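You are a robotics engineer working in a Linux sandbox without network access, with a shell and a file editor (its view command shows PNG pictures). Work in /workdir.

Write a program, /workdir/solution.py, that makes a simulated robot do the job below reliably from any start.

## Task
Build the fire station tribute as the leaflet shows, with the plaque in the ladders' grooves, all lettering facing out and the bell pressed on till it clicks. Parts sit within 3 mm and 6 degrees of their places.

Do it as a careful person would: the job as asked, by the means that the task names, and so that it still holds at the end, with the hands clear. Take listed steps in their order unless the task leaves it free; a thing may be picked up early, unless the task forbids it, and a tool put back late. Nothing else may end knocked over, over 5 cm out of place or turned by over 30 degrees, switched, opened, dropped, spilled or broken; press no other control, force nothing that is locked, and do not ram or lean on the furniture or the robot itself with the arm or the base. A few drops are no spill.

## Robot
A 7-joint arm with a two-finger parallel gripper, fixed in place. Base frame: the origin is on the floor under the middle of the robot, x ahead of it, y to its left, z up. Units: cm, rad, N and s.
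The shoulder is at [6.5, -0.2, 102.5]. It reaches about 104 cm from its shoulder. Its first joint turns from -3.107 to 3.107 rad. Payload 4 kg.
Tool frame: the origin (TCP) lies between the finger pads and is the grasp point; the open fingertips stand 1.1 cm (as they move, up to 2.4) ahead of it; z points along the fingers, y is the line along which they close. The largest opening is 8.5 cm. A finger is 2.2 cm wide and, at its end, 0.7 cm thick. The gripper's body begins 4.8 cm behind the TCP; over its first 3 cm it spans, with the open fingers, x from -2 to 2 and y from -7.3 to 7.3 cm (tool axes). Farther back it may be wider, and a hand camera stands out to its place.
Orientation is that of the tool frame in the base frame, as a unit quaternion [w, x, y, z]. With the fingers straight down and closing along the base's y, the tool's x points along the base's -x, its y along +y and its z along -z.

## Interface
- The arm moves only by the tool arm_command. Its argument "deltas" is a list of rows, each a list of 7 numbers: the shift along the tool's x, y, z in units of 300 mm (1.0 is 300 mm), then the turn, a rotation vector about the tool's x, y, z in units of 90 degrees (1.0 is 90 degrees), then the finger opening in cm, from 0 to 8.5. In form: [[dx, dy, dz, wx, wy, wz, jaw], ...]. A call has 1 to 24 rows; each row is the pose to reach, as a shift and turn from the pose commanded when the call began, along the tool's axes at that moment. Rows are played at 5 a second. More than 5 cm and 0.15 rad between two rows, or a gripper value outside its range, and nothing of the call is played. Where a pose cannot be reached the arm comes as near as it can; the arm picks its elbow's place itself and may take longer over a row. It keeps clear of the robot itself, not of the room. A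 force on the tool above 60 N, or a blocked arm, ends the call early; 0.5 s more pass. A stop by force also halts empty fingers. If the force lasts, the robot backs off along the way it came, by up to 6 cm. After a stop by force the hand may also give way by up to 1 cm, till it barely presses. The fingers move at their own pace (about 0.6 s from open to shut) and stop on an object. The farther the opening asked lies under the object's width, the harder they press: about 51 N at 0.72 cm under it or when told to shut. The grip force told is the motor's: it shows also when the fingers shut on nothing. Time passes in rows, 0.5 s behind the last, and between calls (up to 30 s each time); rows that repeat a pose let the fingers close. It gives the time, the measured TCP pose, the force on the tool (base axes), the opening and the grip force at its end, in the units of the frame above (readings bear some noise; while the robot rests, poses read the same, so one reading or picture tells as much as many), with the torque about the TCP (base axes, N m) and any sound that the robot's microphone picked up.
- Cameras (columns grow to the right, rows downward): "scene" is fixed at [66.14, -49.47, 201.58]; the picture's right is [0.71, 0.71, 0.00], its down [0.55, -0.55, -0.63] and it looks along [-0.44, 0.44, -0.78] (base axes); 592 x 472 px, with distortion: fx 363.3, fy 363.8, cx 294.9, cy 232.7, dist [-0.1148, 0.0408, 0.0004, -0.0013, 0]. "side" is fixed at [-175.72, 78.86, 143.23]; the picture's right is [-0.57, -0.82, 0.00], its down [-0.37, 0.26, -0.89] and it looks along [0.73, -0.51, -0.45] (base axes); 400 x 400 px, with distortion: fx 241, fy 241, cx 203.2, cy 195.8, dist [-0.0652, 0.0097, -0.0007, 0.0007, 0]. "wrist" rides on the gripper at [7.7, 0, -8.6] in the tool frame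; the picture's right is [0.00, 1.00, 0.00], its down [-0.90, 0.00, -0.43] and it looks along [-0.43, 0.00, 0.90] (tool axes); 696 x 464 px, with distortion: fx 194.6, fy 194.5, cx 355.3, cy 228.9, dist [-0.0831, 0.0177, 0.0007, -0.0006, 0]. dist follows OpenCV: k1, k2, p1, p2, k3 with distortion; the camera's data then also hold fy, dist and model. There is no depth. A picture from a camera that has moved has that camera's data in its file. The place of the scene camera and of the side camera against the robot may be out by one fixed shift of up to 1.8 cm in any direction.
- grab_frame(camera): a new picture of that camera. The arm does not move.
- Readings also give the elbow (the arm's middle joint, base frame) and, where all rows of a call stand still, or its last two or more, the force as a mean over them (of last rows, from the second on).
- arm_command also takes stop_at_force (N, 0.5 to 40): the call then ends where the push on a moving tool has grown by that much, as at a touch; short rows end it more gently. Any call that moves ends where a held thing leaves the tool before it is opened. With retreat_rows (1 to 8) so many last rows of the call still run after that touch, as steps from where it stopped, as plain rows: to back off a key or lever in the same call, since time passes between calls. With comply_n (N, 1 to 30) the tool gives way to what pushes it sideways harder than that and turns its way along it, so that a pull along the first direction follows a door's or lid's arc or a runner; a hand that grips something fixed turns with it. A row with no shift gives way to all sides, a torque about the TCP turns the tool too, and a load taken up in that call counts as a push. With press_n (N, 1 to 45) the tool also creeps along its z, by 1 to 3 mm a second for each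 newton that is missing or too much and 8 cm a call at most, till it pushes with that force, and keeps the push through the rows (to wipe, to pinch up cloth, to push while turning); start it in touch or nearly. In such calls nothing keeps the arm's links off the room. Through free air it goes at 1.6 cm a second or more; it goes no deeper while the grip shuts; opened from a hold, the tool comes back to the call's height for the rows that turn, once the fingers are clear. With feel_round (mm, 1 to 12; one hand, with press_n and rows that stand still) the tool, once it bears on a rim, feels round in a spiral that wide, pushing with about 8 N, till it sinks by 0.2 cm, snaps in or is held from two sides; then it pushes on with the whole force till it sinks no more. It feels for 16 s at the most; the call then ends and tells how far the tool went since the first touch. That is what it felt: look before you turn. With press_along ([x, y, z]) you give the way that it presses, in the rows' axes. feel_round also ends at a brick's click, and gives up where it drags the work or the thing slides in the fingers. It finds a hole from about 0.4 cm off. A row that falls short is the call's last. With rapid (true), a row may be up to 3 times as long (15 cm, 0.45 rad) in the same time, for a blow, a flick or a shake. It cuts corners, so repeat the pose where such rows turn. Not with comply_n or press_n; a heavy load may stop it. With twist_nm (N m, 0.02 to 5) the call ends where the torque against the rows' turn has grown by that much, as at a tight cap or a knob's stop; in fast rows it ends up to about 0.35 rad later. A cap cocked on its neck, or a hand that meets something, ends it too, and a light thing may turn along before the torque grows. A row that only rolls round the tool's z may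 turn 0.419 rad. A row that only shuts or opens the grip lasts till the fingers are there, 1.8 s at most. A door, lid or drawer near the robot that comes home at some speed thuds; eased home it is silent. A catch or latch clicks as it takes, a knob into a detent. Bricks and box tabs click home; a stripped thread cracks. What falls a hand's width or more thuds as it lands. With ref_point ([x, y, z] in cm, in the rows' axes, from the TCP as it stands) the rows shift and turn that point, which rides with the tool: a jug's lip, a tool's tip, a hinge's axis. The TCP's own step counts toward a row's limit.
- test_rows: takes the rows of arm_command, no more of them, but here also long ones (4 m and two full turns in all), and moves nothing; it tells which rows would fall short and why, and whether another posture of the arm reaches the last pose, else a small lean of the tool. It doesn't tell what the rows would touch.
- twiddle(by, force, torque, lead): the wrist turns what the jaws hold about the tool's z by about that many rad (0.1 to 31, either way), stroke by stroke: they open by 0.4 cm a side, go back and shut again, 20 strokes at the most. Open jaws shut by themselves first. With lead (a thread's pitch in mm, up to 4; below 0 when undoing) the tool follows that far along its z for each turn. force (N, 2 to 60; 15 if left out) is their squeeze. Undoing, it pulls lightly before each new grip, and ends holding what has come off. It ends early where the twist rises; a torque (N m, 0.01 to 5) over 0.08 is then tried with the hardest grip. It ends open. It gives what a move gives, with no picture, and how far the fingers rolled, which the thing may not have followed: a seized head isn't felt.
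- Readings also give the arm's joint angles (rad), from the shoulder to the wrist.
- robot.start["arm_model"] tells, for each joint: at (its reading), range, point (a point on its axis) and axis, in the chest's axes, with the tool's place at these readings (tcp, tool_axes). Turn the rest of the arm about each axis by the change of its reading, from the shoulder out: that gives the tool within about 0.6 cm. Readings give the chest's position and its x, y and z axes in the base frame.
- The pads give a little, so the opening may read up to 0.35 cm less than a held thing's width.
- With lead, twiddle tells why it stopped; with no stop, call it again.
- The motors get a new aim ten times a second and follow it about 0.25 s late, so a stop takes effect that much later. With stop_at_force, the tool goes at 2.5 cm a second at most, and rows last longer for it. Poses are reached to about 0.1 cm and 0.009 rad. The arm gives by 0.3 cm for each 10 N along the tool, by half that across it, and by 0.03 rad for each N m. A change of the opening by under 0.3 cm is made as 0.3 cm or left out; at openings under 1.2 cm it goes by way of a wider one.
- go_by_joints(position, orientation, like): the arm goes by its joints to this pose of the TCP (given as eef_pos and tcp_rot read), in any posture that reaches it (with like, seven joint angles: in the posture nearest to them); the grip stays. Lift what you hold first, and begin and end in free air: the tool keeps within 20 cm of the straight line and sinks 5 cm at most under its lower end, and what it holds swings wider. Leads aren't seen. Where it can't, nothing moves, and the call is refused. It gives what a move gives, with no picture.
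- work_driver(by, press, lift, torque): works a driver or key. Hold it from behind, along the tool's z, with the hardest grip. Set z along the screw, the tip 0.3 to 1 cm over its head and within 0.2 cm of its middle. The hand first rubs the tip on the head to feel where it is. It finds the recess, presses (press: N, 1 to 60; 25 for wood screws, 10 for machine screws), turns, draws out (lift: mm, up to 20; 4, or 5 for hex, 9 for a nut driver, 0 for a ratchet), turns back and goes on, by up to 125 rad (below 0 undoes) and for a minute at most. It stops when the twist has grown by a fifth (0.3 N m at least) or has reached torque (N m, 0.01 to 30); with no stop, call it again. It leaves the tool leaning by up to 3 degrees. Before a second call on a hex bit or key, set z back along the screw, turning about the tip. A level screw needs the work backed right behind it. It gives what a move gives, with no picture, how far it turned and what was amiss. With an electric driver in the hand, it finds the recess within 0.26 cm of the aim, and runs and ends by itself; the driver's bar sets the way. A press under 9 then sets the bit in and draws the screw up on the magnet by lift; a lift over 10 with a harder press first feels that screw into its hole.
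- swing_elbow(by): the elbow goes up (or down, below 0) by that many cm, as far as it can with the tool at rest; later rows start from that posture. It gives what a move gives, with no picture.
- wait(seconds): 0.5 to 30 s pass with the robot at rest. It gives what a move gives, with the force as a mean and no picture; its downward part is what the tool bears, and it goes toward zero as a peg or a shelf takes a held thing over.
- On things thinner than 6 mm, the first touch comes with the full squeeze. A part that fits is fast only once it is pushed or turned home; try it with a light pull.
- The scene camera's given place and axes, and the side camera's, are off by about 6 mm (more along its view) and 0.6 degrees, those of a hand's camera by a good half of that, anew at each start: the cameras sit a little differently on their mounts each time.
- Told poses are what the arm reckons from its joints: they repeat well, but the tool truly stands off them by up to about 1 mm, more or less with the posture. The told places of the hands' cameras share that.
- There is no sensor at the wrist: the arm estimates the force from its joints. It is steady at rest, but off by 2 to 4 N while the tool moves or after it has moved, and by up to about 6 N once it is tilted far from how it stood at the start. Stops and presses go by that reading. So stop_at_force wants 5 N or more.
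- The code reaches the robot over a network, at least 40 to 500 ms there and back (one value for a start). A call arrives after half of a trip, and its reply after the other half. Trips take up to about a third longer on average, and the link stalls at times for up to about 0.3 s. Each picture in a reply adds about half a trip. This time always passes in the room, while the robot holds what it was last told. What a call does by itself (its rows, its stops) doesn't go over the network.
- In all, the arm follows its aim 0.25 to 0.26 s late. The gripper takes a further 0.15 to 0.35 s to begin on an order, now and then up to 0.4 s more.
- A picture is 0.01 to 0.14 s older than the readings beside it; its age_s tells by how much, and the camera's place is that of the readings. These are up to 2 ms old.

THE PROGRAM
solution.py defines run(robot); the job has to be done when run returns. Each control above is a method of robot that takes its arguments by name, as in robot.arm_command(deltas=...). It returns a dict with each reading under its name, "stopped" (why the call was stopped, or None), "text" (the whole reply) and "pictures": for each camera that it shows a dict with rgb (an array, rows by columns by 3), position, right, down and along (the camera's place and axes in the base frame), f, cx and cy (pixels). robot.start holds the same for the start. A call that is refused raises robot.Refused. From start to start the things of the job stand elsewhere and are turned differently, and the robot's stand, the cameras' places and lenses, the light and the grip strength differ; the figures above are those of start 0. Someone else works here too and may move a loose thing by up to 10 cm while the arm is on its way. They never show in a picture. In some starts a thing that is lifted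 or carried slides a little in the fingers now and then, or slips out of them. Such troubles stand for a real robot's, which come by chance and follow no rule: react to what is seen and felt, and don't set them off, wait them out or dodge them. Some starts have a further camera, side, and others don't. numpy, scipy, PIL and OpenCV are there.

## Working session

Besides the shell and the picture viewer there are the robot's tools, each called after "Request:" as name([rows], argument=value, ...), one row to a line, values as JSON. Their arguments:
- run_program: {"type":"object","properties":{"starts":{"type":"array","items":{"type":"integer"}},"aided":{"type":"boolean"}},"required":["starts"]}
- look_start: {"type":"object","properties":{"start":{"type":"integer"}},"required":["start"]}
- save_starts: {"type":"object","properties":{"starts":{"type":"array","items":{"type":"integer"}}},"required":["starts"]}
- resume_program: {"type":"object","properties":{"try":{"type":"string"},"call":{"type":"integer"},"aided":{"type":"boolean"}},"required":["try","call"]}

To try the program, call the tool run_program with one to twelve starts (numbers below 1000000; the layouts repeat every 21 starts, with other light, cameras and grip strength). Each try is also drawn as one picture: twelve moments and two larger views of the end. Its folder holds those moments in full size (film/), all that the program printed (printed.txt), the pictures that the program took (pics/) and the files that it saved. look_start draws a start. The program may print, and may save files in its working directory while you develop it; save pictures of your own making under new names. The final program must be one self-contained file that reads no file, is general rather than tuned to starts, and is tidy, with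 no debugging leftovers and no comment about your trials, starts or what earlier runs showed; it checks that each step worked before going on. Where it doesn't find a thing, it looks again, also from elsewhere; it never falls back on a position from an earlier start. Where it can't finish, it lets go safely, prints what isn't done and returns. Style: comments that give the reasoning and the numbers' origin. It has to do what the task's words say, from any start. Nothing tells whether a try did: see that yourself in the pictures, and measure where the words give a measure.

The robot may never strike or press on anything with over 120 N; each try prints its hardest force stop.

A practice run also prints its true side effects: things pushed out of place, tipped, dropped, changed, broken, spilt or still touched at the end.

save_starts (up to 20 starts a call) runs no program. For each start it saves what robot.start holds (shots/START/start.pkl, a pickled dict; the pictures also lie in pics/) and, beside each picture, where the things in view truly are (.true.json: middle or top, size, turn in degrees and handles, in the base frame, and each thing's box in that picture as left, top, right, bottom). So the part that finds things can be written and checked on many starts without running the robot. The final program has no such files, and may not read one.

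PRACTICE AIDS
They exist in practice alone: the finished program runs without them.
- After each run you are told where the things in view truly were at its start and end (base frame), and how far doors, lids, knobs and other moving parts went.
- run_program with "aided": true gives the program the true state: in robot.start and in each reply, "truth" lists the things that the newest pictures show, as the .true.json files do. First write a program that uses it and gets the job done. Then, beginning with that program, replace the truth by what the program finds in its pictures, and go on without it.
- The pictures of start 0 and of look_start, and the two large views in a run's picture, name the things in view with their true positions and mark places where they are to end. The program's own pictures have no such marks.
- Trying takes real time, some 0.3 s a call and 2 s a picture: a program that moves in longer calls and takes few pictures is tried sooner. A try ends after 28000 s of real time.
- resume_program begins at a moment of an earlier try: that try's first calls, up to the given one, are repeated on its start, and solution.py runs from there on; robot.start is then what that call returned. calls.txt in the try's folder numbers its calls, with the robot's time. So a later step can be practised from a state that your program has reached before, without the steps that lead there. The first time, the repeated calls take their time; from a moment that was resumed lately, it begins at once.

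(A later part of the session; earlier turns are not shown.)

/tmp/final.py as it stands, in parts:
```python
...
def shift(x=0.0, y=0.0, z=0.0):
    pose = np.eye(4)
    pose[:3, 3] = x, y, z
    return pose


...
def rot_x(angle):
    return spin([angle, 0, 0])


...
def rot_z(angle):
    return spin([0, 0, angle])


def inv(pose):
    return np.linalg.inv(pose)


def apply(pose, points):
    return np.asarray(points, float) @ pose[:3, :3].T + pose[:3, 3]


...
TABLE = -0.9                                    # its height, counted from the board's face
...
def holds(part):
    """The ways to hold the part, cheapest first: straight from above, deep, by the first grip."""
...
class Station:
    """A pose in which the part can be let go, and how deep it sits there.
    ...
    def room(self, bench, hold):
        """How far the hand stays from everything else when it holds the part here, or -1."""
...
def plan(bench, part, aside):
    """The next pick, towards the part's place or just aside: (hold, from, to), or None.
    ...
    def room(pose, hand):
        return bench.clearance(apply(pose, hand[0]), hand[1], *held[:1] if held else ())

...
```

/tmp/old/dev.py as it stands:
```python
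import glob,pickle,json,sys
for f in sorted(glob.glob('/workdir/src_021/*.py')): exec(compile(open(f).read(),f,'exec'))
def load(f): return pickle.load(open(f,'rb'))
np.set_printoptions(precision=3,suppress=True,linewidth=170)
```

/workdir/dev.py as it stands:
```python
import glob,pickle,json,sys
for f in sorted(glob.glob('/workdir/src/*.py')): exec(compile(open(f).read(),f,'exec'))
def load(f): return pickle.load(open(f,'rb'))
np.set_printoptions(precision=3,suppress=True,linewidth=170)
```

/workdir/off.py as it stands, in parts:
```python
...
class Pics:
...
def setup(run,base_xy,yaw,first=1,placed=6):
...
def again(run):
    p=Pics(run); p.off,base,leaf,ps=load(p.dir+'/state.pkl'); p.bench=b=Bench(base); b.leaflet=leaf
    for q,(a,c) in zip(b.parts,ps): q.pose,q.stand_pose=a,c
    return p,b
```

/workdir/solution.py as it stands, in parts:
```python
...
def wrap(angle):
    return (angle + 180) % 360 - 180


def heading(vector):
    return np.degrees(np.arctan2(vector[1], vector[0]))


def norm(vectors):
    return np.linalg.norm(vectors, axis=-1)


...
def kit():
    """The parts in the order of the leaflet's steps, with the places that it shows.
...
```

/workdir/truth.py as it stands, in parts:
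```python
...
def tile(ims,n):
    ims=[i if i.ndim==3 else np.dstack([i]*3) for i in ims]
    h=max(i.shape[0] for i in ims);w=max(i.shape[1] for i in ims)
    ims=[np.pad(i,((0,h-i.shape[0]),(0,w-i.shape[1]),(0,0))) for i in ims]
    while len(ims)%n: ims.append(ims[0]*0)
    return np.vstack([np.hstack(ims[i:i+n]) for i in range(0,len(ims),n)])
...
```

Request:
run_program(starts=[300,301,302,303,304,305,306,307,308,309,310,311])

```text
start 300: the program ran to its end; ended at 918 s after 396 calls; force stops 0; side effects: none; picture: runs/033_start300/film.png
truly, at the start (base frame, cm): black name plate middle [30.3, 52.2, 76.4], turned -45.0 degrees; gold name plate middle [20.4, 42.3, 76.4], turned -45.0 degrees; white name plate middle [25.3, 47.2, 76.4], turned -45.0 degrees; gold number two block middle [19.2, 54.1, 75.6], turned -128.0 degrees; gold number four block middle [32.9, 45.2, 75.6], turned -144.0 degrees; grooved model ladder middle [61.4, 26.7, 79.7], turned -45.0 degrees; grooved model ladder middle [66.7, 21.4, 79.7], turned -45.0 degrees; finished plaque middle [57.8, 17.5, 78.6], turned -45.0 degrees; red top beam middle [52.4, 9.3, 75.9], turned -105.0 degrees; yellow model hydrant middle [15.8, 48.6, 77.6], turned -177.0 degrees; gold model bell middle [62.4, 11.2, 76.3], turned 57.0 degrees; large red hexagon base middle [45.5, 35.6, 76.4], turned -45.0 degrees; blue project board middle [42.6, 32.7, 75.1], turned -45.0 degrees; leaflet middle [67.5, 50.4, 87.3], turned -49.0 degrees
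truly, at the end (base frame, cm): black name plate middle [38.2, 37.5, 76.9], turned -105.0 degrees; gold name plate middle [40.1, 30.2, 76.9], turned -45.0 degrees; white name plate middle [47.5, 28.3, 76.9], turned 15.0 degrees; gold number two block middle [41.4, 33.8, 78.2], turned -45.0 degrees; gold number four block middle [43.7, 31.5, 78.2], turned -45.0 degrees; grooved model ladder middle [43.8, 39.5, 81.3], turned -45.0 degrees; grooved model ladder middle [49.3, 34.0, 81.3], turned 135.0 degrees; finished plaque middle [46.7, 36.7, 81.6], turned -45.0 degrees; red top beam middle [46.6, 36.8, 86.5], turned 135.0 degrees; yellow model hydrant middle [40.5, 38.1, 80.0], turned -165.0 degrees; gold model bell middle [46.6, 36.8, 88.3], turned 67.0 degrees; large red hexagon base middle [45.5, 35.6, 76.4], turned -45.0 degrees; blue project board middle [42.6, 32.7, 75.1], turned -45.0 degrees; leaflet middle [67.5, 50.4, 87.3], turned -49.0 degrees
truly, parts that move: brown kit box inner wall turns from 90 (shut) to 0 (open) degrees: -0 at the start, -0 to -0 on the way, -0 at the end; brown kit box left front ear turns from 90 (shut) to 0 (open) degrees: -0 at the start, -0 to -0 on the way, -0 at the end
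The tribute is built.

start 301: the program ran to its end; ended at 1048 s after 494 calls; force stops 0; side effects: none; picture: runs/033_start301/film.png
truly, at the start (base frame, cm): black name plate middle [30.3, 52.2, 76.4], turned -45.0 degrees; gold name plate middle [20.4, 42.3, 76.4], turned -45.0 degrees; white name plate middle [25.3, 47.2, 76.4], turned -45.0 degrees; gold number two block middle [23.4, 53.4, 75.6], turned -116.0 degrees; gold number four block middle [41.8, 11.1, 75.6], turned -165.0 degrees; grooved model ladder middle [61.4, 26.7, 79.7], turned -45.0 degrees; grooved model ladder middle [66.7, 21.4, 79.7], turned -45.0 degrees; finished plaque middle [57.8, 17.5, 78.6], turned -45.0 degrees; red top beam middle [36.7, 20.0, 75.9], turned -44.0 degrees; yellow model hydrant middle [36.5, 56.0, 77.6], turned 86.0 degrees; gold model bell middle [54.0, 7.4, 76.3], turned -138.0 degrees; large red hexagon base middle [45.5, 35.6, 76.4], turned -45.0 degrees; blue project board middle [42.6, 32.7, 75.1], turned -45.0 degrees
truly, at the end (base frame, cm): black name plate middle [38.1, 37.5, 76.9], turned -105.0 degrees; gold name plate middle [40.1, 30.2, 76.9], turned -45.0 degrees; white name plate middle [47.4, 28.3, 76.9], turned 15.0 degrees; gold number two block middle [41.4, 33.8, 78.2], turned -45.0 degrees; gold number four block middle [43.7, 31.5, 78.2], turned -45.0 degrees; grooved model ladder middle [43.8, 39.5, 81.3], turned -45.0 degrees; grooved model ladder middle [49.4, 33.9, 81.3], turned 135.0 degrees; finished plaque middle [46.6, 36.8, 81.6], turned -45.0 degrees; red top beam middle [46.6, 36.7, 86.5], turned -45.0 degrees; yellow model hydrant middle [40.6, 38.0, 80.0], turned 77.0 degrees; gold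 model bell middle [46.6, 36.7, 88.3], turned -81.0 degrees; large red hexagon base middle [45.5, 35.6, 76.4], turned -45.0 degrees; blue project board middle [42.6, 32.7, 75.1], turned -45.0 degrees; leaflet middle [65.9, 53.7, 87.3], turned -50.0 degrees
The tribute is built.

start 302: the program ran to its end; ended at 948 s after 426 calls; force stops 0; side effects: none; picture: runs/033_start302/film.png
truly, at the start (base frame, cm): black name plate middle [44.4, 59.3, 76.4], turned -45.0 degrees; gold name plate middle [34.5, 49.4, 76.4], turned -45.0 degrees; white name plate middle [39.4, 54.3, 76.4], turned -45.0 degrees; gold number two block middle [35.8, 53.0, 75.6], turned -43.0 degrees; gold number four block middle [69.5, 11.7, 75.6], turned -162.0 degrees; grooved model ladder middle [75.5, 33.8, 79.7], turned -45.0 degrees; grooved model ladder middle [80.8, 28.5, 79.7], turned -45.0 degrees; finished plaque middle [72.0, 24.6, 78.6], turned -45.0 degrees; red top beam middle [62.9, 16.5, 75.9], turned 45.0 degrees; yellow model hydrant middle [50.6, 25.2, 77.6], turned -153.0 degrees; gold model bell middle [57.8, 18.5, 76.3], turned -67.0 degrees; blue project board middle [56.8, 39.8, 75.1], turned -45.0 degrees; large red hexagon base middle [59.6, 42.7, 76.4], turned -45.0 degrees
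truly, at the end (base frame, cm): black name plate middle [52.3, 44.6, 76.9], turned -105.0 degrees; gold name plate middle [54.2, 37.3, 76.9], turned -45.0 degrees; white name plate middle [61.5, 35.3, 76.9], turned 15.0 degrees; gold number two block middle [55.5, 40.8, 78.2], turned -45.0 degrees; gold number four block middle [57.8, 38.6, 78.2], turned -45.0 degrees; grooved model ladder middle [58.0, 46.6, 81.3], turned -45.0 degrees; grooved model ladder middle [63.5, 41.1, 81.3], turned 135.0 degrees; finished plaque middle [60.7, 43.8, 81.6], turned -45.0 degrees; red top beam middle [60.7, 43.8, 86.5], turned -45.0 degrees; yellow model hydrant middle [54.6, 45.2, 80.0], turned -165.0 degrees; gold model bell middle [60.7, 43.8, 88.3], turned -47.0 degrees; large red hexagon base middle [59.6, 42.7, 76.4], turned -45.0 degrees; blue project board middle [56.8, 39.8, 75.1], turned -45.0 degrees; leaflet middle [77.6, 63.8, 87.3], turned -41.0 degrees
The tribute is built.

start 303: the program ran to its end; ended at 969 s after 386 calls; force stops 0; side effects: none; picture: runs/033_start303/film.png
truly, at the start (base frame, cm): black name plate middle [26.7, 62.8, 76.4], turned -45.0 degrees; gold name plate middle [16.8, 52.9, 76.4], turned -45.0 degrees; white name plate middle [21.8, 57.8, 76.4], turned -45.0 degrees; gold number two block middle [31.9, 56.3, 75.6], turned 26.0 degrees; gold number four block middle [53.8, 21.0, 75.6], turned -54.0 degrees; grooved model ladder middle [57.8, 37.3, 79.7], turned -45.0 degrees; grooved model ladder middle [63.1, 32.0, 79.7], turned -45.0 degrees; finished plaque middle [54.3, 28.2, 78.6], turned -45.0 degrees; red top beam middle [31.3, 35.6, 75.9], turned -45.0 degrees; yellow model hydrant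 middle [14.3, 64.1, 77.6], turned -11.0 degrees; gold model bell middle [60.9, 20.9, 76.3], turned 85.0 degrees
truly, at the end (base frame, cm): black name plate middle [34.6, 48.1, 76.9], turned -105.0 degrees; gold name plate middle [36.5, 40.8, 76.9], turned -45.0 degrees; white name plate middle [43.9, 38.9, 76.9], turned 15.0 degrees; gold number two block middle [37.8, 44.4, 78.2], turned -45.0 degrees; gold number four block middle [40.2, 42.1, 78.2], turned -45.0 degrees; grooved model ladder middle [40.3, 50.1, 81.3], turned -45.0 degrees; grooved model ladder middle [45.8, 44.6, 81.3], turned 135.0 degrees; finished plaque middle [43.1, 47.3, 81.6], turned -45.0 degrees; red top beam middle [43.1, 47.4, 86.5], turned -45.0 degrees; yellow model hydrant middle [36.9, 48.5, 80.0], turned -46.0 degrees; gold model bell middle [43.1, 47.4, 88.3], turned 120.0 degrees; large red hexagon base middle [41.9, 46.2, 76.4], turned -45.0 degrees; blue project board middle [39.1, 43.4, 75.1], turned -45.0 degrees; leaflet middle [63.4, 60.6, 87.3], turned -40.0 degrees
truly, parts that move: brown kit box left front ear turns from 90 (shut) to 0 (open) degrees: -0 at the start, -0 to -0 on the way, -0 at the end
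The tribute is built.

start 304: the program ran to its end; ended at 772 s after 362 calls; force stops 0; side effects: none; picture: runs/033_start304/film.png
truly, at the start (base frame, cm): black name plate middle [33.8, 62.8, 76.4], turned -45.0 degrees; gold name plate middle [23.9, 52.9, 76.4], turned -45.0 degrees; white name plate middle [28.8, 57.8, 76.4], turned -45.0 degrees; gold number two block middle [30.0, 61.0, 75.6], turned -122.0 degrees; gold number four block middle [47.4, 25.2, 75.6], turned -134.0 degrees; grooved model ladder middle [64.9, 37.3, 79.7], turned -45.0 degrees; grooved model ladder middle [70.2, 32.0, 79.7], turned -45.0 degrees; finished plaque middle [61.4, 28.2, 78.6], turned -45.0 degrees; red top beam middle [58.0, 32.7, 75.9], turned -137.0 degrees; yellow model hydrant middle [39.0, 65.2, 77.6], turned -60.0 degrees; gold model bell middle [42.7, 32.4, 76.3], turned -47.0 degrees
truly, at the end (base frame, cm): black name plate middle [41.7, 48.2, 76.9], turned -105.0 degrees; gold name plate middle [43.6, 40.8, 76.9], turned -44.0 degrees; white name plate middle [51.0, 38.9, 76.9], turned 15.0 degrees; gold number two block middle [44.9, 44.3, 78.2], turned -45.0 degrees; gold number four block middle [47.1, 42.1, 78.2], turned -45.0 degrees; grooved model ladder middle [52.9, 44.6, 81.3], turned 135.0 degrees; grooved model ladder middle [47.4, 50.1, 81.3], turned -45.0 degrees; finished plaque middle [50.1, 47.3, 81.6], turned -45.0 degrees; red top beam middle [50.1, 47.3, 86.5], turned -45.0 degrees; yellow model hydrant middle [43.9, 48.5, 80.0], turned -45.0 degrees; gold model bell middle [50.1, 47.3, 88.3], turned -6.0 degrees; large red hexagon base middle [49.0, 46.2, 76.4], turned -45.0 degrees; blue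 project board middle [46.2, 43.4, 75.1], turned -45.0 degrees; leaflet middle [69.1, 61.7, 87.3], turned -45.0 degrees
The tribute is built.

start 305: the program ran to its end; ended at 896 s after 424 calls; force stops 0; side effects: none; picture: runs/033_start305/film.png
truly, at the start (base frame, cm): black name plate middle [30.3, 59.3, 76.4], turned -45.0 degrees; gold name plate middle [20.4, 49.4, 76.4], turned -45.0 degrees; white name plate middle [25.3, 54.3, 76.4], turned -45.0 degrees; gold number two block middle [26.6, 44.4, 75.6], turned 33.0 degrees; gold number four block middle [30.3, 31.0, 75.6], turned -46.0 degrees; grooved model ladder middle [61.4, 33.8, 79.7], turned -45.0 degrees; grooved model ladder middle [66.7, 28.5, 79.7], turned -45.0 degrees; finished plaque middle [57.8, 24.6, 78.6], turned -45.0 degrees; red top beam middle [63.7, 23.3, 75.9], turned -47.0 degrees; yellow model hydrant middle [22.3, 60.6, 77.6], turned -64.0 degrees; gold model bell middle [45.0, 14.7, 76.3], turned -98.0 degrees; blue project board middle [42.6, 39.8, 75.1], turned -45.0 degrees; large red hexagon base middle [45.5, 42.6, 76.4], turned -45.0 degrees
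truly, at the end (base frame, cm): black name plate middle [38.1, 44.7, 76.9], turned -105.0 degrees; gold name plate middle [40.1, 37.3, 76.9], turned -45.0 degrees; white name plate middle [47.5, 35.4, 76.9], turned 15.0 degrees; gold number two block middle [41.3, 40.8, 78.2], turned -45.0 degrees; gold number four block middle [43.6, 38.5, 78.2], turned -45.0 degrees; grooved model ladder middle [43.8, 46.6, 81.3], turned -45.0 degrees; grooved model ladder middle [49.4, 41.0, 81.3], turned 135.0 degrees; finished plaque middle [46.6, 43.7, 81.6], turned -45.0 degrees; red top beam middle [46.6, 43.8, 86.5], turned 135.0 degrees; yellow model hydrant middle [40.4, 44.9, 80.0], turned -44.0 degrees; gold model bell middle [46.6, 43.8, 88.3], turned -71.0 degrees; large red hexagon base middle [45.5, 42.6, 76.4], turned -45.0 degrees; blue project board middle [42.6, 39.8, 75.1], turned -45.0 degrees; leaflet middle [64.8, 60.3, 87.3], turned -49.0 degrees
The tribute is built.

start 306: the program ran to its end; ended at 1464 s after 623 calls; force stops 0; side effects: none; picture: runs/033_start306/film.png
truly, at the start (base frame, cm): black name plate middle [33.8, 62.8, 76.4], turned -45.0 degrees; gold name plate middle [23.9, 52.9, 76.4], turned -45.0 degrees; white name plate middle [28.8, 57.8, 76.4], turned -45.0 degrees; gold number two block middle [23.1, 46.3, 75.6], turned -143.0 degrees; gold number four block middle [69.9, 20.6, 75.6], turned -171.0 degrees; grooved model ladder middle [64.9, 37.3, 79.7], turned -45.0 degrees; grooved model ladder middle [70.2, 32.0, 79.7], turned -45.0 degrees; finished plaque middle [61.4, 28.2, 78.6], turned -45.0 degrees; red top beam middle [54.0, 14.3, 75.9], turned 143.0 degrees; yellow model hydrant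 middle [36.7, 52.6, 77.6], turned -134.0 degrees; gold model bell middle [38.7, 33.9, 76.3], turned -129.0 degrees; blue project board middle [46.2, 43.4, 75.1], turned -45.0 degrees; large red hexagon base middle [49.0, 46.2, 76.4], turned -45.0 degrees
truly, at the end (base frame, cm): black name plate middle [41.6, 48.1, 76.9], turned -105.0 degrees; gold name plate middle [43.6, 40.8, 76.9], turned -45.0 degrees; white name plate middle [51.0, 38.9, 76.9], turned 15.0 degrees; gold number two block middle [44.9, 44.3, 78.2], turned -45.0 degrees; gold number four block middle [47.1, 42.0, 78.2], turned -45.0 degrees; grooved model ladder middle [47.4, 50.1, 81.3], turned -45.0 degrees; grooved model ladder middle [52.9, 44.6, 81.3], turned 135.0 degrees; finished plaque middle [50.1, 47.3, 81.6], turned -45.0 degrees; red top beam middle [50.2, 47.4, 86.5], turned -44.0 degrees; yellow model hydrant middle [44.0, 48.7, 80.0], turned -165.0 degrees; gold model bell middle [50.2, 47.4, 88.3], turned -151.0 degrees; large red hexagon base middle [49.0, 46.2, 76.4], turned -45.0 degrees; blue project board middle [46.2, 43.4, 75.1], turned -45.0 degrees; leaflet middle [66.9, 65.0, 87.3], turned -46.0 degrees
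The tribute is built.

start 307: the program ran to its end; ended at 1042 s after 396 calls; force stops 0; side effects: none; picture: runs/033_start307/film.png
truly, at the start (base frame, cm): black name plate middle [30.3, 52.2, 76.4], turned -45.0 degrees; gold name plate middle [20.4, 42.3, 76.4], turned -45.0 degrees; white name plate middle [25.3, 47.2, 76.4], turned -45.0 degrees; gold number two block middle [37.5, 62.1, 75.4], turned -32.0 degrees; gold number four block middle [54.9, 10.1, 75.6], turned -133.0 degrees; grooved model ladder middle [61.4, 26.7, 79.7], turned -45.0 degrees; grooved model ladder middle [66.7, 21.4, 79.7], turned -45.0 degrees; finished plaque middle [57.8, 17.5, 78.6], turned -45.0 degrees; red top beam middle [48.1, 15.3, 75.9], turned 48.0 degrees; yellow model hydrant middle [34.5, 55.2, 77.6], turned -40.0 degrees; gold model bell middle [68.7, 13.5, 76.3], turned 151.0 degrees
truly, at the end (base frame, cm): black name plate middle [38.1, 37.5, 76.9], turned -105.0 degrees; gold name plate middle [40.1, 30.2, 76.9], turned -45.0 degrees; white name plate middle [47.4, 28.3, 76.9], turned 16.0 degrees; gold number two block middle [41.4, 33.7, 78.2], turned -45.0 degrees; gold number four block middle [43.7, 31.5, 78.2], turned -45.0 degrees; grooved model ladder middle [43.8, 39.5, 81.3], turned -45.0 degrees; grooved model ladder middle [49.4, 34.0, 81.3], turned 135.0 degrees; finished plaque middle [46.6, 36.8, 81.6], turned -45.0 degrees; red top beam middle [46.7, 36.7, 86.5], turned -45.0 degrees; yellow model hydrant middle [40.4, 37.9, 80.0], turned -43.0 degrees; gold model bell middle [46.7, 36.8, 88.3], turned 175.0 degrees; large red hexagon base middle [45.5, 35.6, 76.4], turned -45.0 degrees; blue project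 board middle [42.6, 32.7, 75.1], turned -45.0 degrees; leaflet middle [66.7, 51.5, 87.3], turned -41.0 degrees
The tribute is built.

start 308: the program ran to its end; ended at 1404 s after 596 calls; force stops 0; side effects: none; picture: runs/033_start308/film.png
truly, at the start (base frame, cm): black name plate middle [26.7, 62.8, 76.4], turned -45.0 degrees; gold name plate middle [16.8, 52.9, 76.4], turned -45.0 degrees; white name plate middle [21.8, 57.8, 76.4], turned -45.0 degrees; gold number two block middle [29.7, 65.1, 75.6], turned -44.0 degrees; gold number four block middle [29.8, 34.2, 75.6], turned -63.0 degrees; grooved model ladder middle [57.8, 37.3, 79.7], turned -45.0 degrees; grooved model ladder middle [63.1, 32.0, 79.7], turned -45.0 degrees; finished plaque middle [54.3, 28.2, 78.6], turned -45.0 degrees; red top beam middle [43.1, 21.9, 75.9], turned 44.0 degrees; yellow model hydrant middle [15.5, 64.7, 77.6], turned 173.0 degrees; gold model bell middle [59.6, 23.1, 76.3], turned -1.0 degrees; blue project board middle [39.1, 43.4, 75.1], turned -45.0 degrees
truly, at the end (base frame, cm): black name plate middle [34.6, 48.1, 76.9], turned -105.0 degrees; gold name plate middle [36.6, 40.8, 76.9], turned -45.0 degrees; white name plate middle [43.9, 38.8, 76.9], turned 15.0 degrees; gold number two block middle [37.8, 44.3, 78.2], turned -45.0 degrees; gold number four block middle [40.1, 42.1, 78.2], turned -45.0 degrees; grooved model ladder middle [45.9, 44.6, 81.3], turned 135.0 degrees; grooved model ladder middle [40.3, 50.1, 81.3], turned -45.0 degrees; finished plaque middle [43.1, 47.2, 81.6], turned -45.0 degrees; red top beam middle [43.0, 47.3, 86.5], turned 135.0 degrees; yellow model hydrant middle [36.9,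 48.7, 80.0], turned -162.0 degrees; gold model bell middle [43.0, 47.3, 88.3], turned 21.0 degrees; large red hexagon base middle [41.9, 46.2, 76.4], turned -45.0 degrees; blue project board middle [39.1, 43.4, 75.1], turned -45.0 degrees; leaflet middle [57.5, 64.8, 87.3], turned -47.0 degrees
truly, parts that move: brown kit box left front ear turns from 90 (shut) to 0 (open) degrees: -0 at the start, -0 to -0 on the way, -0 at the end
The tribute is built.

start 309: the program ran to its end; ended at 735 s after 367 calls; force stops 0; side effects: none; picture: runs/033_start309/film.png
truly, at the start (base frame, cm): black name plate middle [30.3, 66.3, 76.4], turned -45.0 degrees; gold name plate middle [20.4, 56.4, 76.4], turned -45.0 degrees; white name plate middle [25.3, 61.4, 76.4], turned -45.0 degrees; gold number two block middle [27.7, 54.0, 75.6], turned 32.0 degrees; gold number four block middle [74.0, 38.5, 75.6], turned 92.0 degrees; grooved model ladder middle [61.4, 40.9, 79.7], turned -45.0 degrees; grooved model ladder middle [66.7, 35.6, 79.7], turned -45.0 degrees; finished plaque middle [57.8, 31.7, 78.6], turned -45.0 degrees; red top beam middle [39.7, 33.5, 75.9], turned 108.0 degrees; yellow model hydrant middle [30.1, 73.4, 77.6], turned 78.0 degrees; gold model bell middle [57.6, 19.9, 76.3], turned -78.0 degrees
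truly, at the end (base frame, cm): black name plate middle [38.2, 51.6, 76.9], turned -105.0 degrees; gold name plate middle [40.2, 44.3, 76.9], turned -45.0 degrees; white name plate middle [47.4, 42.4, 76.9], turned 15.0 degrees; gold number two block middle [41.4, 47.9, 78.2], turned -45.0 degrees; gold number four block middle [75.2, 51.3, 74.7], turned 74.0 degrees; grooved model ladder middle [61.4, 40.9, 79.7], turned -45.0 degrees; grooved model ladder middle [66.7, 35.6, 79.7], turned -45.0 degrees; finished plaque middle [57.8, 31.7, 78.6], turned -45.0 degrees; red top beam middle [39.7, 33.5, 75.9], turned 108.0 degrees; yellow model hydrant middle [30.1, 73.4, 77.6], turned 78.0 degrees; gold model bell middle [57.6, 19.9, 76.3], turned -78.0 degrees; blue project board middle [42.6, 46.9, 75.1], turned -45.0 degrees; large red hexagon base middle [45.5, 49.7, 76.4], turned -45.0 degrees
Stopped: can't find the digit 4. Not done, or not checked: digit 4, hydrant, left ladder, right ladder, plaque, beam, bell.

start 310: the program ran to its end; ended at 1154 s after 464 calls; force stops 0; side effects: none; picture: runs/033_start310/film.png
truly, at the start (base frame, cm): black name plate middle [33.8, 62.8, 76.4], turned -45.0 degrees; gold name plate middle [23.9, 52.9, 76.4], turned -45.0 degrees; white name plate middle [28.8, 57.8, 76.4], turned -45.0 degrees; gold number two block middle [40.6, 65.9, 75.6], turned 145.0 degrees; gold number four block middle [56.8, 14.7, 75.6], turned 164.0 degrees; grooved model ladder middle [64.9, 37.3, 79.7], turned -45.0 degrees; grooved model ladder middle [70.2, 32.0, 79.7], turned -45.0 degrees; finished plaque middle [61.4, 28.2, 78.6], turned -45.0 degrees; red top beam middle [38.3, 38.0, 75.9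], turned -50.0 degrees; yellow model hydrant middle [21.5, 45.8, 77.6], turned 84.0 degrees; gold model bell middle [47.0, 20.7, 76.3], turned -171.0 degrees
truly, at the end (base frame, cm): black name plate middle [41.7, 48.2, 76.9], turned -105.0 degrees; gold name plate middle [43.6, 40.8, 76.9], turned -45.0 degrees; white name plate middle [51.0, 38.9, 76.9], turned 15.0 degrees; gold number two block middle [44.9, 44.3, 78.2], turned -44.0 degrees; gold number four block middle [47.1, 42.1, 78.2], turned -44.0 degrees; grooved model ladder middle [47.4, 50.1, 81.3], turned -45.0 degrees; grooved model ladder middle [52.9, 44.6, 81.3], turned 135.0 degrees; finished plaque middle [50.2, 47.3, 81.6], turned -45.0 degrees; red top beam middle [50.1, 47.3, 86.5], turned -45.0 degrees; yellow model hydrant middle [44.2, 48.6, 80.0], turned 75.0 degrees; gold model bell middle [50.1, 47.3, 88.3], turned 164.0 degrees; large red hexagon base middle [49.0, 46.2, 76.4], turned -45.0 degrees; blue project board middle [46.2, 43.4, 75.1], turned -45.0 degrees; leaflet middle [69.4, 63.7, 87.3], turned -50.0 degrees
truly, parts that move: brown kit box inner wall turns from 90 (shut) to 0 (open) degrees: -0 at the start, -0 to -0 on the way, -0 at the end
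The tribute is built.

start 311: the program ran to its end; ended at 965 s after 406 calls; force stops 0; side effects: none; picture: runs/033_start311/film.png
truly, at the start (base frame, cm): black name plate middle [26.7, 62.8, 76.4], turned -45.0 degrees; gold name plate middle [16.8, 52.9, 76.4], turned -45.0 degrees; white name plate middle [21.8, 57.8, 76.4], turned -45.0 degrees; gold number two block middle [26.2, 37.9, 75.6], turned 96.0 degrees; gold number four block middle [18.6, 42.7, 75.6], turned 26.0 degrees; grooved model ladder middle [57.8, 37.3, 79.7], turned -45.0 degrees; grooved model ladder middle [63.1, 32.0, 79.7], turned -45.0 degrees; finished plaque middle [54.3, 28.1, 78.6], turned -45.0 degrees; red top beam middle [50.3, 34.2, 75.9], turned -139.0 degrees; yellow model hydrant middle [22.4, 61.7, 77.6], turned -41.0 degrees; gold model bell middle [33.9, 30.2, 76.3], turned 57.0 degrees; blue project board middle [39.1, 43.3, 75.1], turned -45.0 degrees; large red hexagon base middle [41.9, 46.2, 76.4], turned -45.0 degrees
truly, at the end (base frame, cm): black name plate middle [34.6, 48.2, 76.9], turned -105.0 degrees; gold name plate middle [36.5, 40.8, 76.9], turned -45.0 degrees; white name plate middle [43.9, 38.9, 76.9], turned 15.0 degrees; gold number two block middle [37.8, 44.3, 78.2], turned -45.0 degrees; gold number four block middle [40.1, 42.0, 78.2], turned -45.0 degrees; grooved model ladder middle [40.3, 50.1, 81.3], turned -46.0 degrees; grooved model ladder middle [45.9, 44.5, 81.3], turned 135.0 degrees; finished plaque middle [43.0, 47.3, 81.6], turned -45.0 degrees; red top beam middle [43.1, 47.3, 86.5], turned -45.0 degrees; yellow model hydrant middle [36.9, 48.4, 80.0], turned -45.0 degrees; gold model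 bell middle [43.1, 47.3, 88.3], turned 53.0 degrees; large red hexagon base middle [41.9, 46.2, 76.4], turned -45.0 degrees; blue project board middle [39.1, 43.3, 75.1], turned -45.0 degrees; leaflet middle [64.8, 61.4, 87.3], turned -46.0 degrees
The tribute is built.
```

```bash
cd /workdir && cat sheet.py && python sheet.py 033_start309; grep -n -i -E "left the tool|thud|heard" runs/033_start309/calls.txt | head
```

```text
"""Lists the surveys of a run of the final program, and draws one picture of each."""
from off import *
def surveys(p):
    d=np.diff(p.ids); out=[]; i=0
    Z=[json.load(open(f[:-4]+'.json'))['position'] for f in p.fs]
    while i+8<len(p.ids):
        P=np.array(Z[i:i+9])
        if (d[i:i+8]<=3).all() and np.ptp(P[:,:2],axis=0).max()>35 and np.ptp(P[:,2])<3: out.append(i); i+=9
        else: i+=1
    return out
if __name__=='__main__':
    ims=[]
    for run in sys.argv[1:]:
        p=Pics(run); S=surveys(p); print(run,[(i,p.ids[i]) for i in S])
        for i in S[1:]:
            for k in (-1,4,5):
                im=cv2.resize(cv2.imread(p.fs[i+k])[:330,100:600],(250,165)); cv2.putText(im,f'{run[9:]} {i+k}',(5,15),0,.5,(0,255,0),2); ims.append(im)
    while len(ims)%6: ims.append(ims[0]*0)
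    cv2.imwrite('pics/tmp.png',np.vstack([np.hstack(ims[k:k+6]) for k in range(0,len(ims),6)]))
033_start309 [(7, 29), (51, 278), (68, 316), (77, 336), (86, 356), (95, 376), (104, 396)]
```

View /workdir/runs/033_start309/film.png

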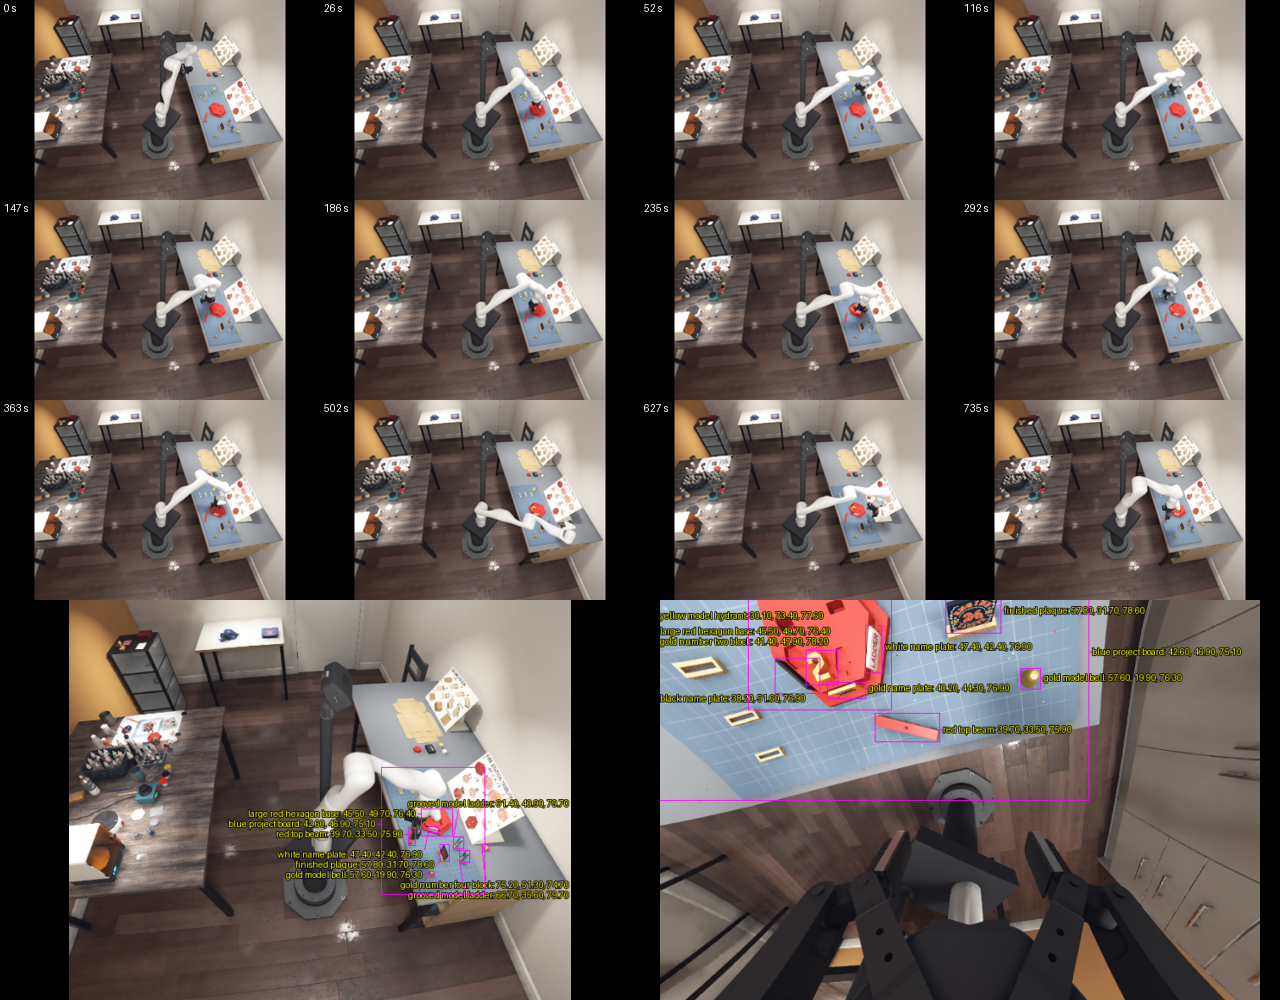

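```bash
cd /workdir && cat > t26.py <<'E'
from off import *
p=Pics('033_start309'); ims=[]
for i in (46,47,48,49,50,56,57,60,61,62,63,64,65,66,67,73):
    im=cv2.resize(cv2.imread(p.fs[i])[:330,100:600],(375,248)); cv2.putText(im,f'{i}:{p.ids[i]}',(5,15),0,.5,(0,255,0),2); ims.append(im)
cv2.imwrite('pics/tmp.png',tile(ims,4))
E
python t26.py; head -3 runs/033_start309/calls.txt; wc -l runs/033_start309/calls.txt
```

```text
1 1.4 s arm_command
2 7.3 s go_by_joints
3 9.6 s arm_command
363 runs/033_start309/calls.txt
```

View /workdir/pics/tmp.png

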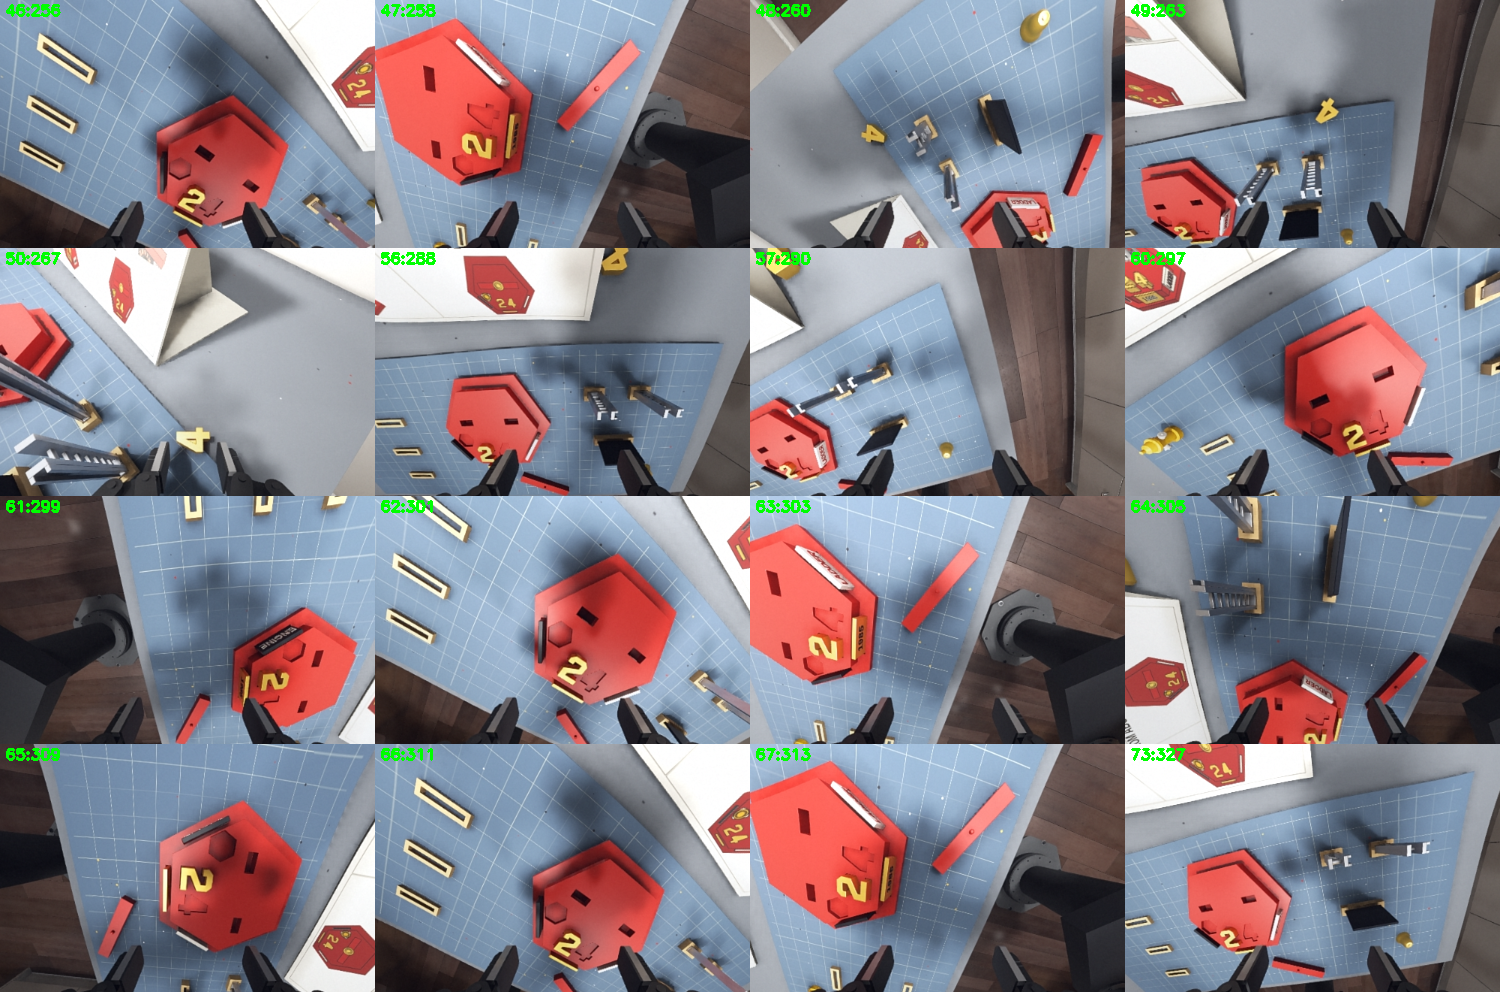

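```bash
cd /workdir && cat > t27.py <<'E'
from off import *
import os,time
run='033_start309'
if not os.path.exists(f'runs/{run}/state.pkl'): setup(run,(45.5,49.7),-45,first=1,placed=4)
p,b=again(run); part=b.parts[4]
print('leaflet',b.leaflet,'digit',apply(inv(b.board),[75.2,51.3,74.7]))
for flip in (0,180):
    part.pose=shift(75.2,51.3,74.7)@rot_z(74)@rot_x(flip)@shift(*-part.middle); part.fallen=True
    t=time.time(); leg=plan(b,part,False); print(flip,leg and (leg[0].width,leg[0].grip is None,(part.pose@leg[0].frame)[:3,2]),round(time.time()-t))
# share of places behind the board from which the digit can be picked
rng=np.random.default_rng(0)
for y in (21,24,28):
    row=''
    for x in range(-40,45,6):
        ok=0
        for yaw in (0,60,120):
            part.pose=b.board@shift(x,y,TABLE)@rot_z(yaw); st=Station(part.pose)
            ok+=any(st.room(b,h)>0 for h in holds(part)[:1500])
        row+=f' {x}:{ok}'
    print(y,row,flush=True)
E
timeout 560 python t27.py
```

```text
cal 0.6848935637288356 [45.47 49.61 74.86]
leaflet (np.float64(-25.5), np.float64(18.5), np.float64(19.5)) digit [19.83 26.22 -0.14]
0 None 4
180 None 4
21  -40:3 -34:0 -28:0 -22:0 -16:0 -10:0 -4:0 2:0 8:0 14:0 20:0 26:3 32:3 38:2 44:2
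24  -40:1 -34:2 -28:0 -22:0 -16:0 -10:0 -4:0 2:0 8:0 14:0 20:0 26:3 32:3 38:2 44:1
28  -40:0 -34:0 -28:0 -22:0 -16:0 -10:0 -4:0 2:0 8:0 14:0 20:0 26:1 32:1 38:1 44:0
```

```bash
cd /workdir && cat > t28.py <<'E'
from dev import *
# true end states of batch 033: base, black, gold, white, 2, 4, left, right, plaque, beam, hydrant, bell as (x, y, yaw)
R={300:"45.5 35.6 -45|38.2 37.5 -105|40.1 30.2 -45|47.5 28.3 15|41.4 33.8 -45|43.7 31.5 -45|43.8 39.5 -45|49.3 34.0 135|46.7 36.7 -45|46.6 36.8 135|40.5 38.1 -165|46.6 36.8 67",
301:"45.5 35.6 -45|38.1 37.5 -105|40.1 30.2 -45|47.4 28.3 15|41.4 33.8 -45|43.7 31.5 -45|43.8 39.5 -45|49.4 33.9 135|46.6 36.8 -45|46.6 36.7 -45|40.6 38.0 77|46.6 36.7 -81",
302:"59.6 42.7 -45|52.3 44.6 -105|54.2 37.3 -45|61.5 35.3 15|55.5 40.8 -45|57.8 38.6 -45|58.0 46.6 -45|63.5 41.1 135|60.7 43.8 -45|60.7 43.8 -45|54.6 45.2 -165|60.7 43.8 -47",
303:"41.9 46.2 -45|34.6 48.1 -105|36.5 40.8 -45|43.9 38.9 15|37.8 44.4 -45|40.2 42.1 -45|40.3 50.1 -45|45.8 44.6 135|43.1 47.3 -45|43.1 47.4 -45|36.9 48.5 -46|43.1 47.4 120",
304:"49.0 46.2 -45|41.7 48.2 -105|43.6 40.8 -44|51.0 38.9 15|44.9 44.3 -45|47.1 42.1 -45|47.4 50.1 -45|52.9 44.6 135|50.1 47.3 -45|50.1 47.3 -45|43.9 48.5 -45|50.1 47.3 -6",
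305:"45.5 42.6 -45|38.1 44.7 -105|40.1 37.3 -45|47.5 35.4 15|41.3 40.8 -45|43.6 38.5 -45|43.8 46.6 -45|49.4 41.0 135|46.6 43.7 -45|46.6 43.8 135|40.4 44.9 -44|46.6 43.8 -71",
306:"49.0 46.2 -45|41.6 48.1 -105|43.6 40.8 -45|51.0 38.9 15|44.9 44.3 -45|47.1 42.0 -45|47.4 50.1 -45|52.9 44.6 135|50.1 47.3 -45|50.2 47.4 -44|44.0 48.7 -165|50.2 47.4 -151",
307:"45.5 35.6 -45|38.1 37.5 -105|40.1 30.2 -45|47.4 28.3 16|41.4 33.7 -45|43.7 31.5 -45|43.8 39.5 -45|49.4 34.0 135|46.6 36.8 -45|46.7 36.7 -45|40.4 37.9 -43|46.7 36.8 175",
308:"41.9 46.2 -45|34.6 48.1 -105|36.6 40.8 -45|43.9 38.8 15|37.8 44.3 -45|40.1 42.1 -45|40.3 50.1 -45|45.9 44.6 135|43.1 47.2 -45|43.0 47.3 135|36.9 48.7 -162|43.0 47.3 21",
310:"49.0 46.2 -45|41.7 48.2 -105|43.6 40.8 -45|51.0 38.9 15|44.9 44.3 -44|47.1 42.1 -44|47.4 50.1 -45|52.9 44.6 135|50.2 47.3 -45|50.1 47.3 -45|44.2 48.6 75|50.1 47.3 164",
311:"41.9 46.2 -45|34.6 48.2 -105|36.5 40.8 -45|43.9 38.9 15|37.8 44.3 -45|40.1 42.0 -45|40.3 50.1 -46|45.9 44.5 135|43.0 47.3 -45|43.1 47.3 -45|36.9 48.4 -45|43.1 47.3 53"}
K=kit(); order=[0,1,2,3,4,6,7,8,9,5,10]
for s,t in R.items():
    v=np.array([r.split() for r in t.split('|')],float); B=shift(*v[0,:2])@rot_z(v[0,2]); out=[]
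    for k,(x,y,a) in zip(order,v[1:]):
        p=K[k]; H=B@p.home; c=np.array([x,y,0.])
        if p.name=='hydrant': c=apply(shift(x,y)@rot_z(a),[0,.16,0])   # its box's middle is off its axis
        step={'hydrant':120,'beam':180,'bell':1}.get(p.name,360)
        out.append((norm((c-H[:3,3])[:2])*10,abs(wrap((a-heading(H[:3,0]))*360/step)*step/360),p.name))
    print(s,'worst %.1f mm (%s)'%max(out)[::2],'worst %.0f deg'%max(o[1] for o in out))
E
python t28.py; python sheet.py $(ls runs | grep ^033 | grep -v 309); cmp solution.py runs/033_start300/solution.py && echo same file
```

```text
300 worst 0.9 mm (right ladder) worst 0 deg
301 worst 1.1 mm (hydrant) worst 2 deg
302 worst 1.1 mm (white name plate) worst 0 deg
303 worst 1.2 mm (digit 4) worst 1 deg
304 worst 0.9 mm (digit 4) worst 1 deg
305 worst 1.7 mm (black name plate) worst 1 deg
306 worst 1.1 mm (digit 4) worst 1 deg
307 worst 1.1 mm (black name plate) worst 2 deg
308 worst 1.5 mm (plaque) worst 3 deg
310 worst 0.9 mm (digit 4) worst 1 deg
311 worst 1.3 mm (right ladder) worst 1 deg
033_start300 [(7, 25), (72, 329)]
033_start301 [(7, 27), (37, 178), (97, 432)]
033_start302 [(7, 27)]
033_start303 [(7, 27)]
033_start304 [(7, 26)]
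033_start305 [(7, 26), (37, 163)]
033_start306 [(7, 26), (67, 330), (94, 392), (105, 417), (117, 452)]
033_start307 [(7, 29)]
033_start308 [(7, 27)]
033_start310 [(7, 27), (64, 304)]
033_start311 [(7, 25)]
same file
```

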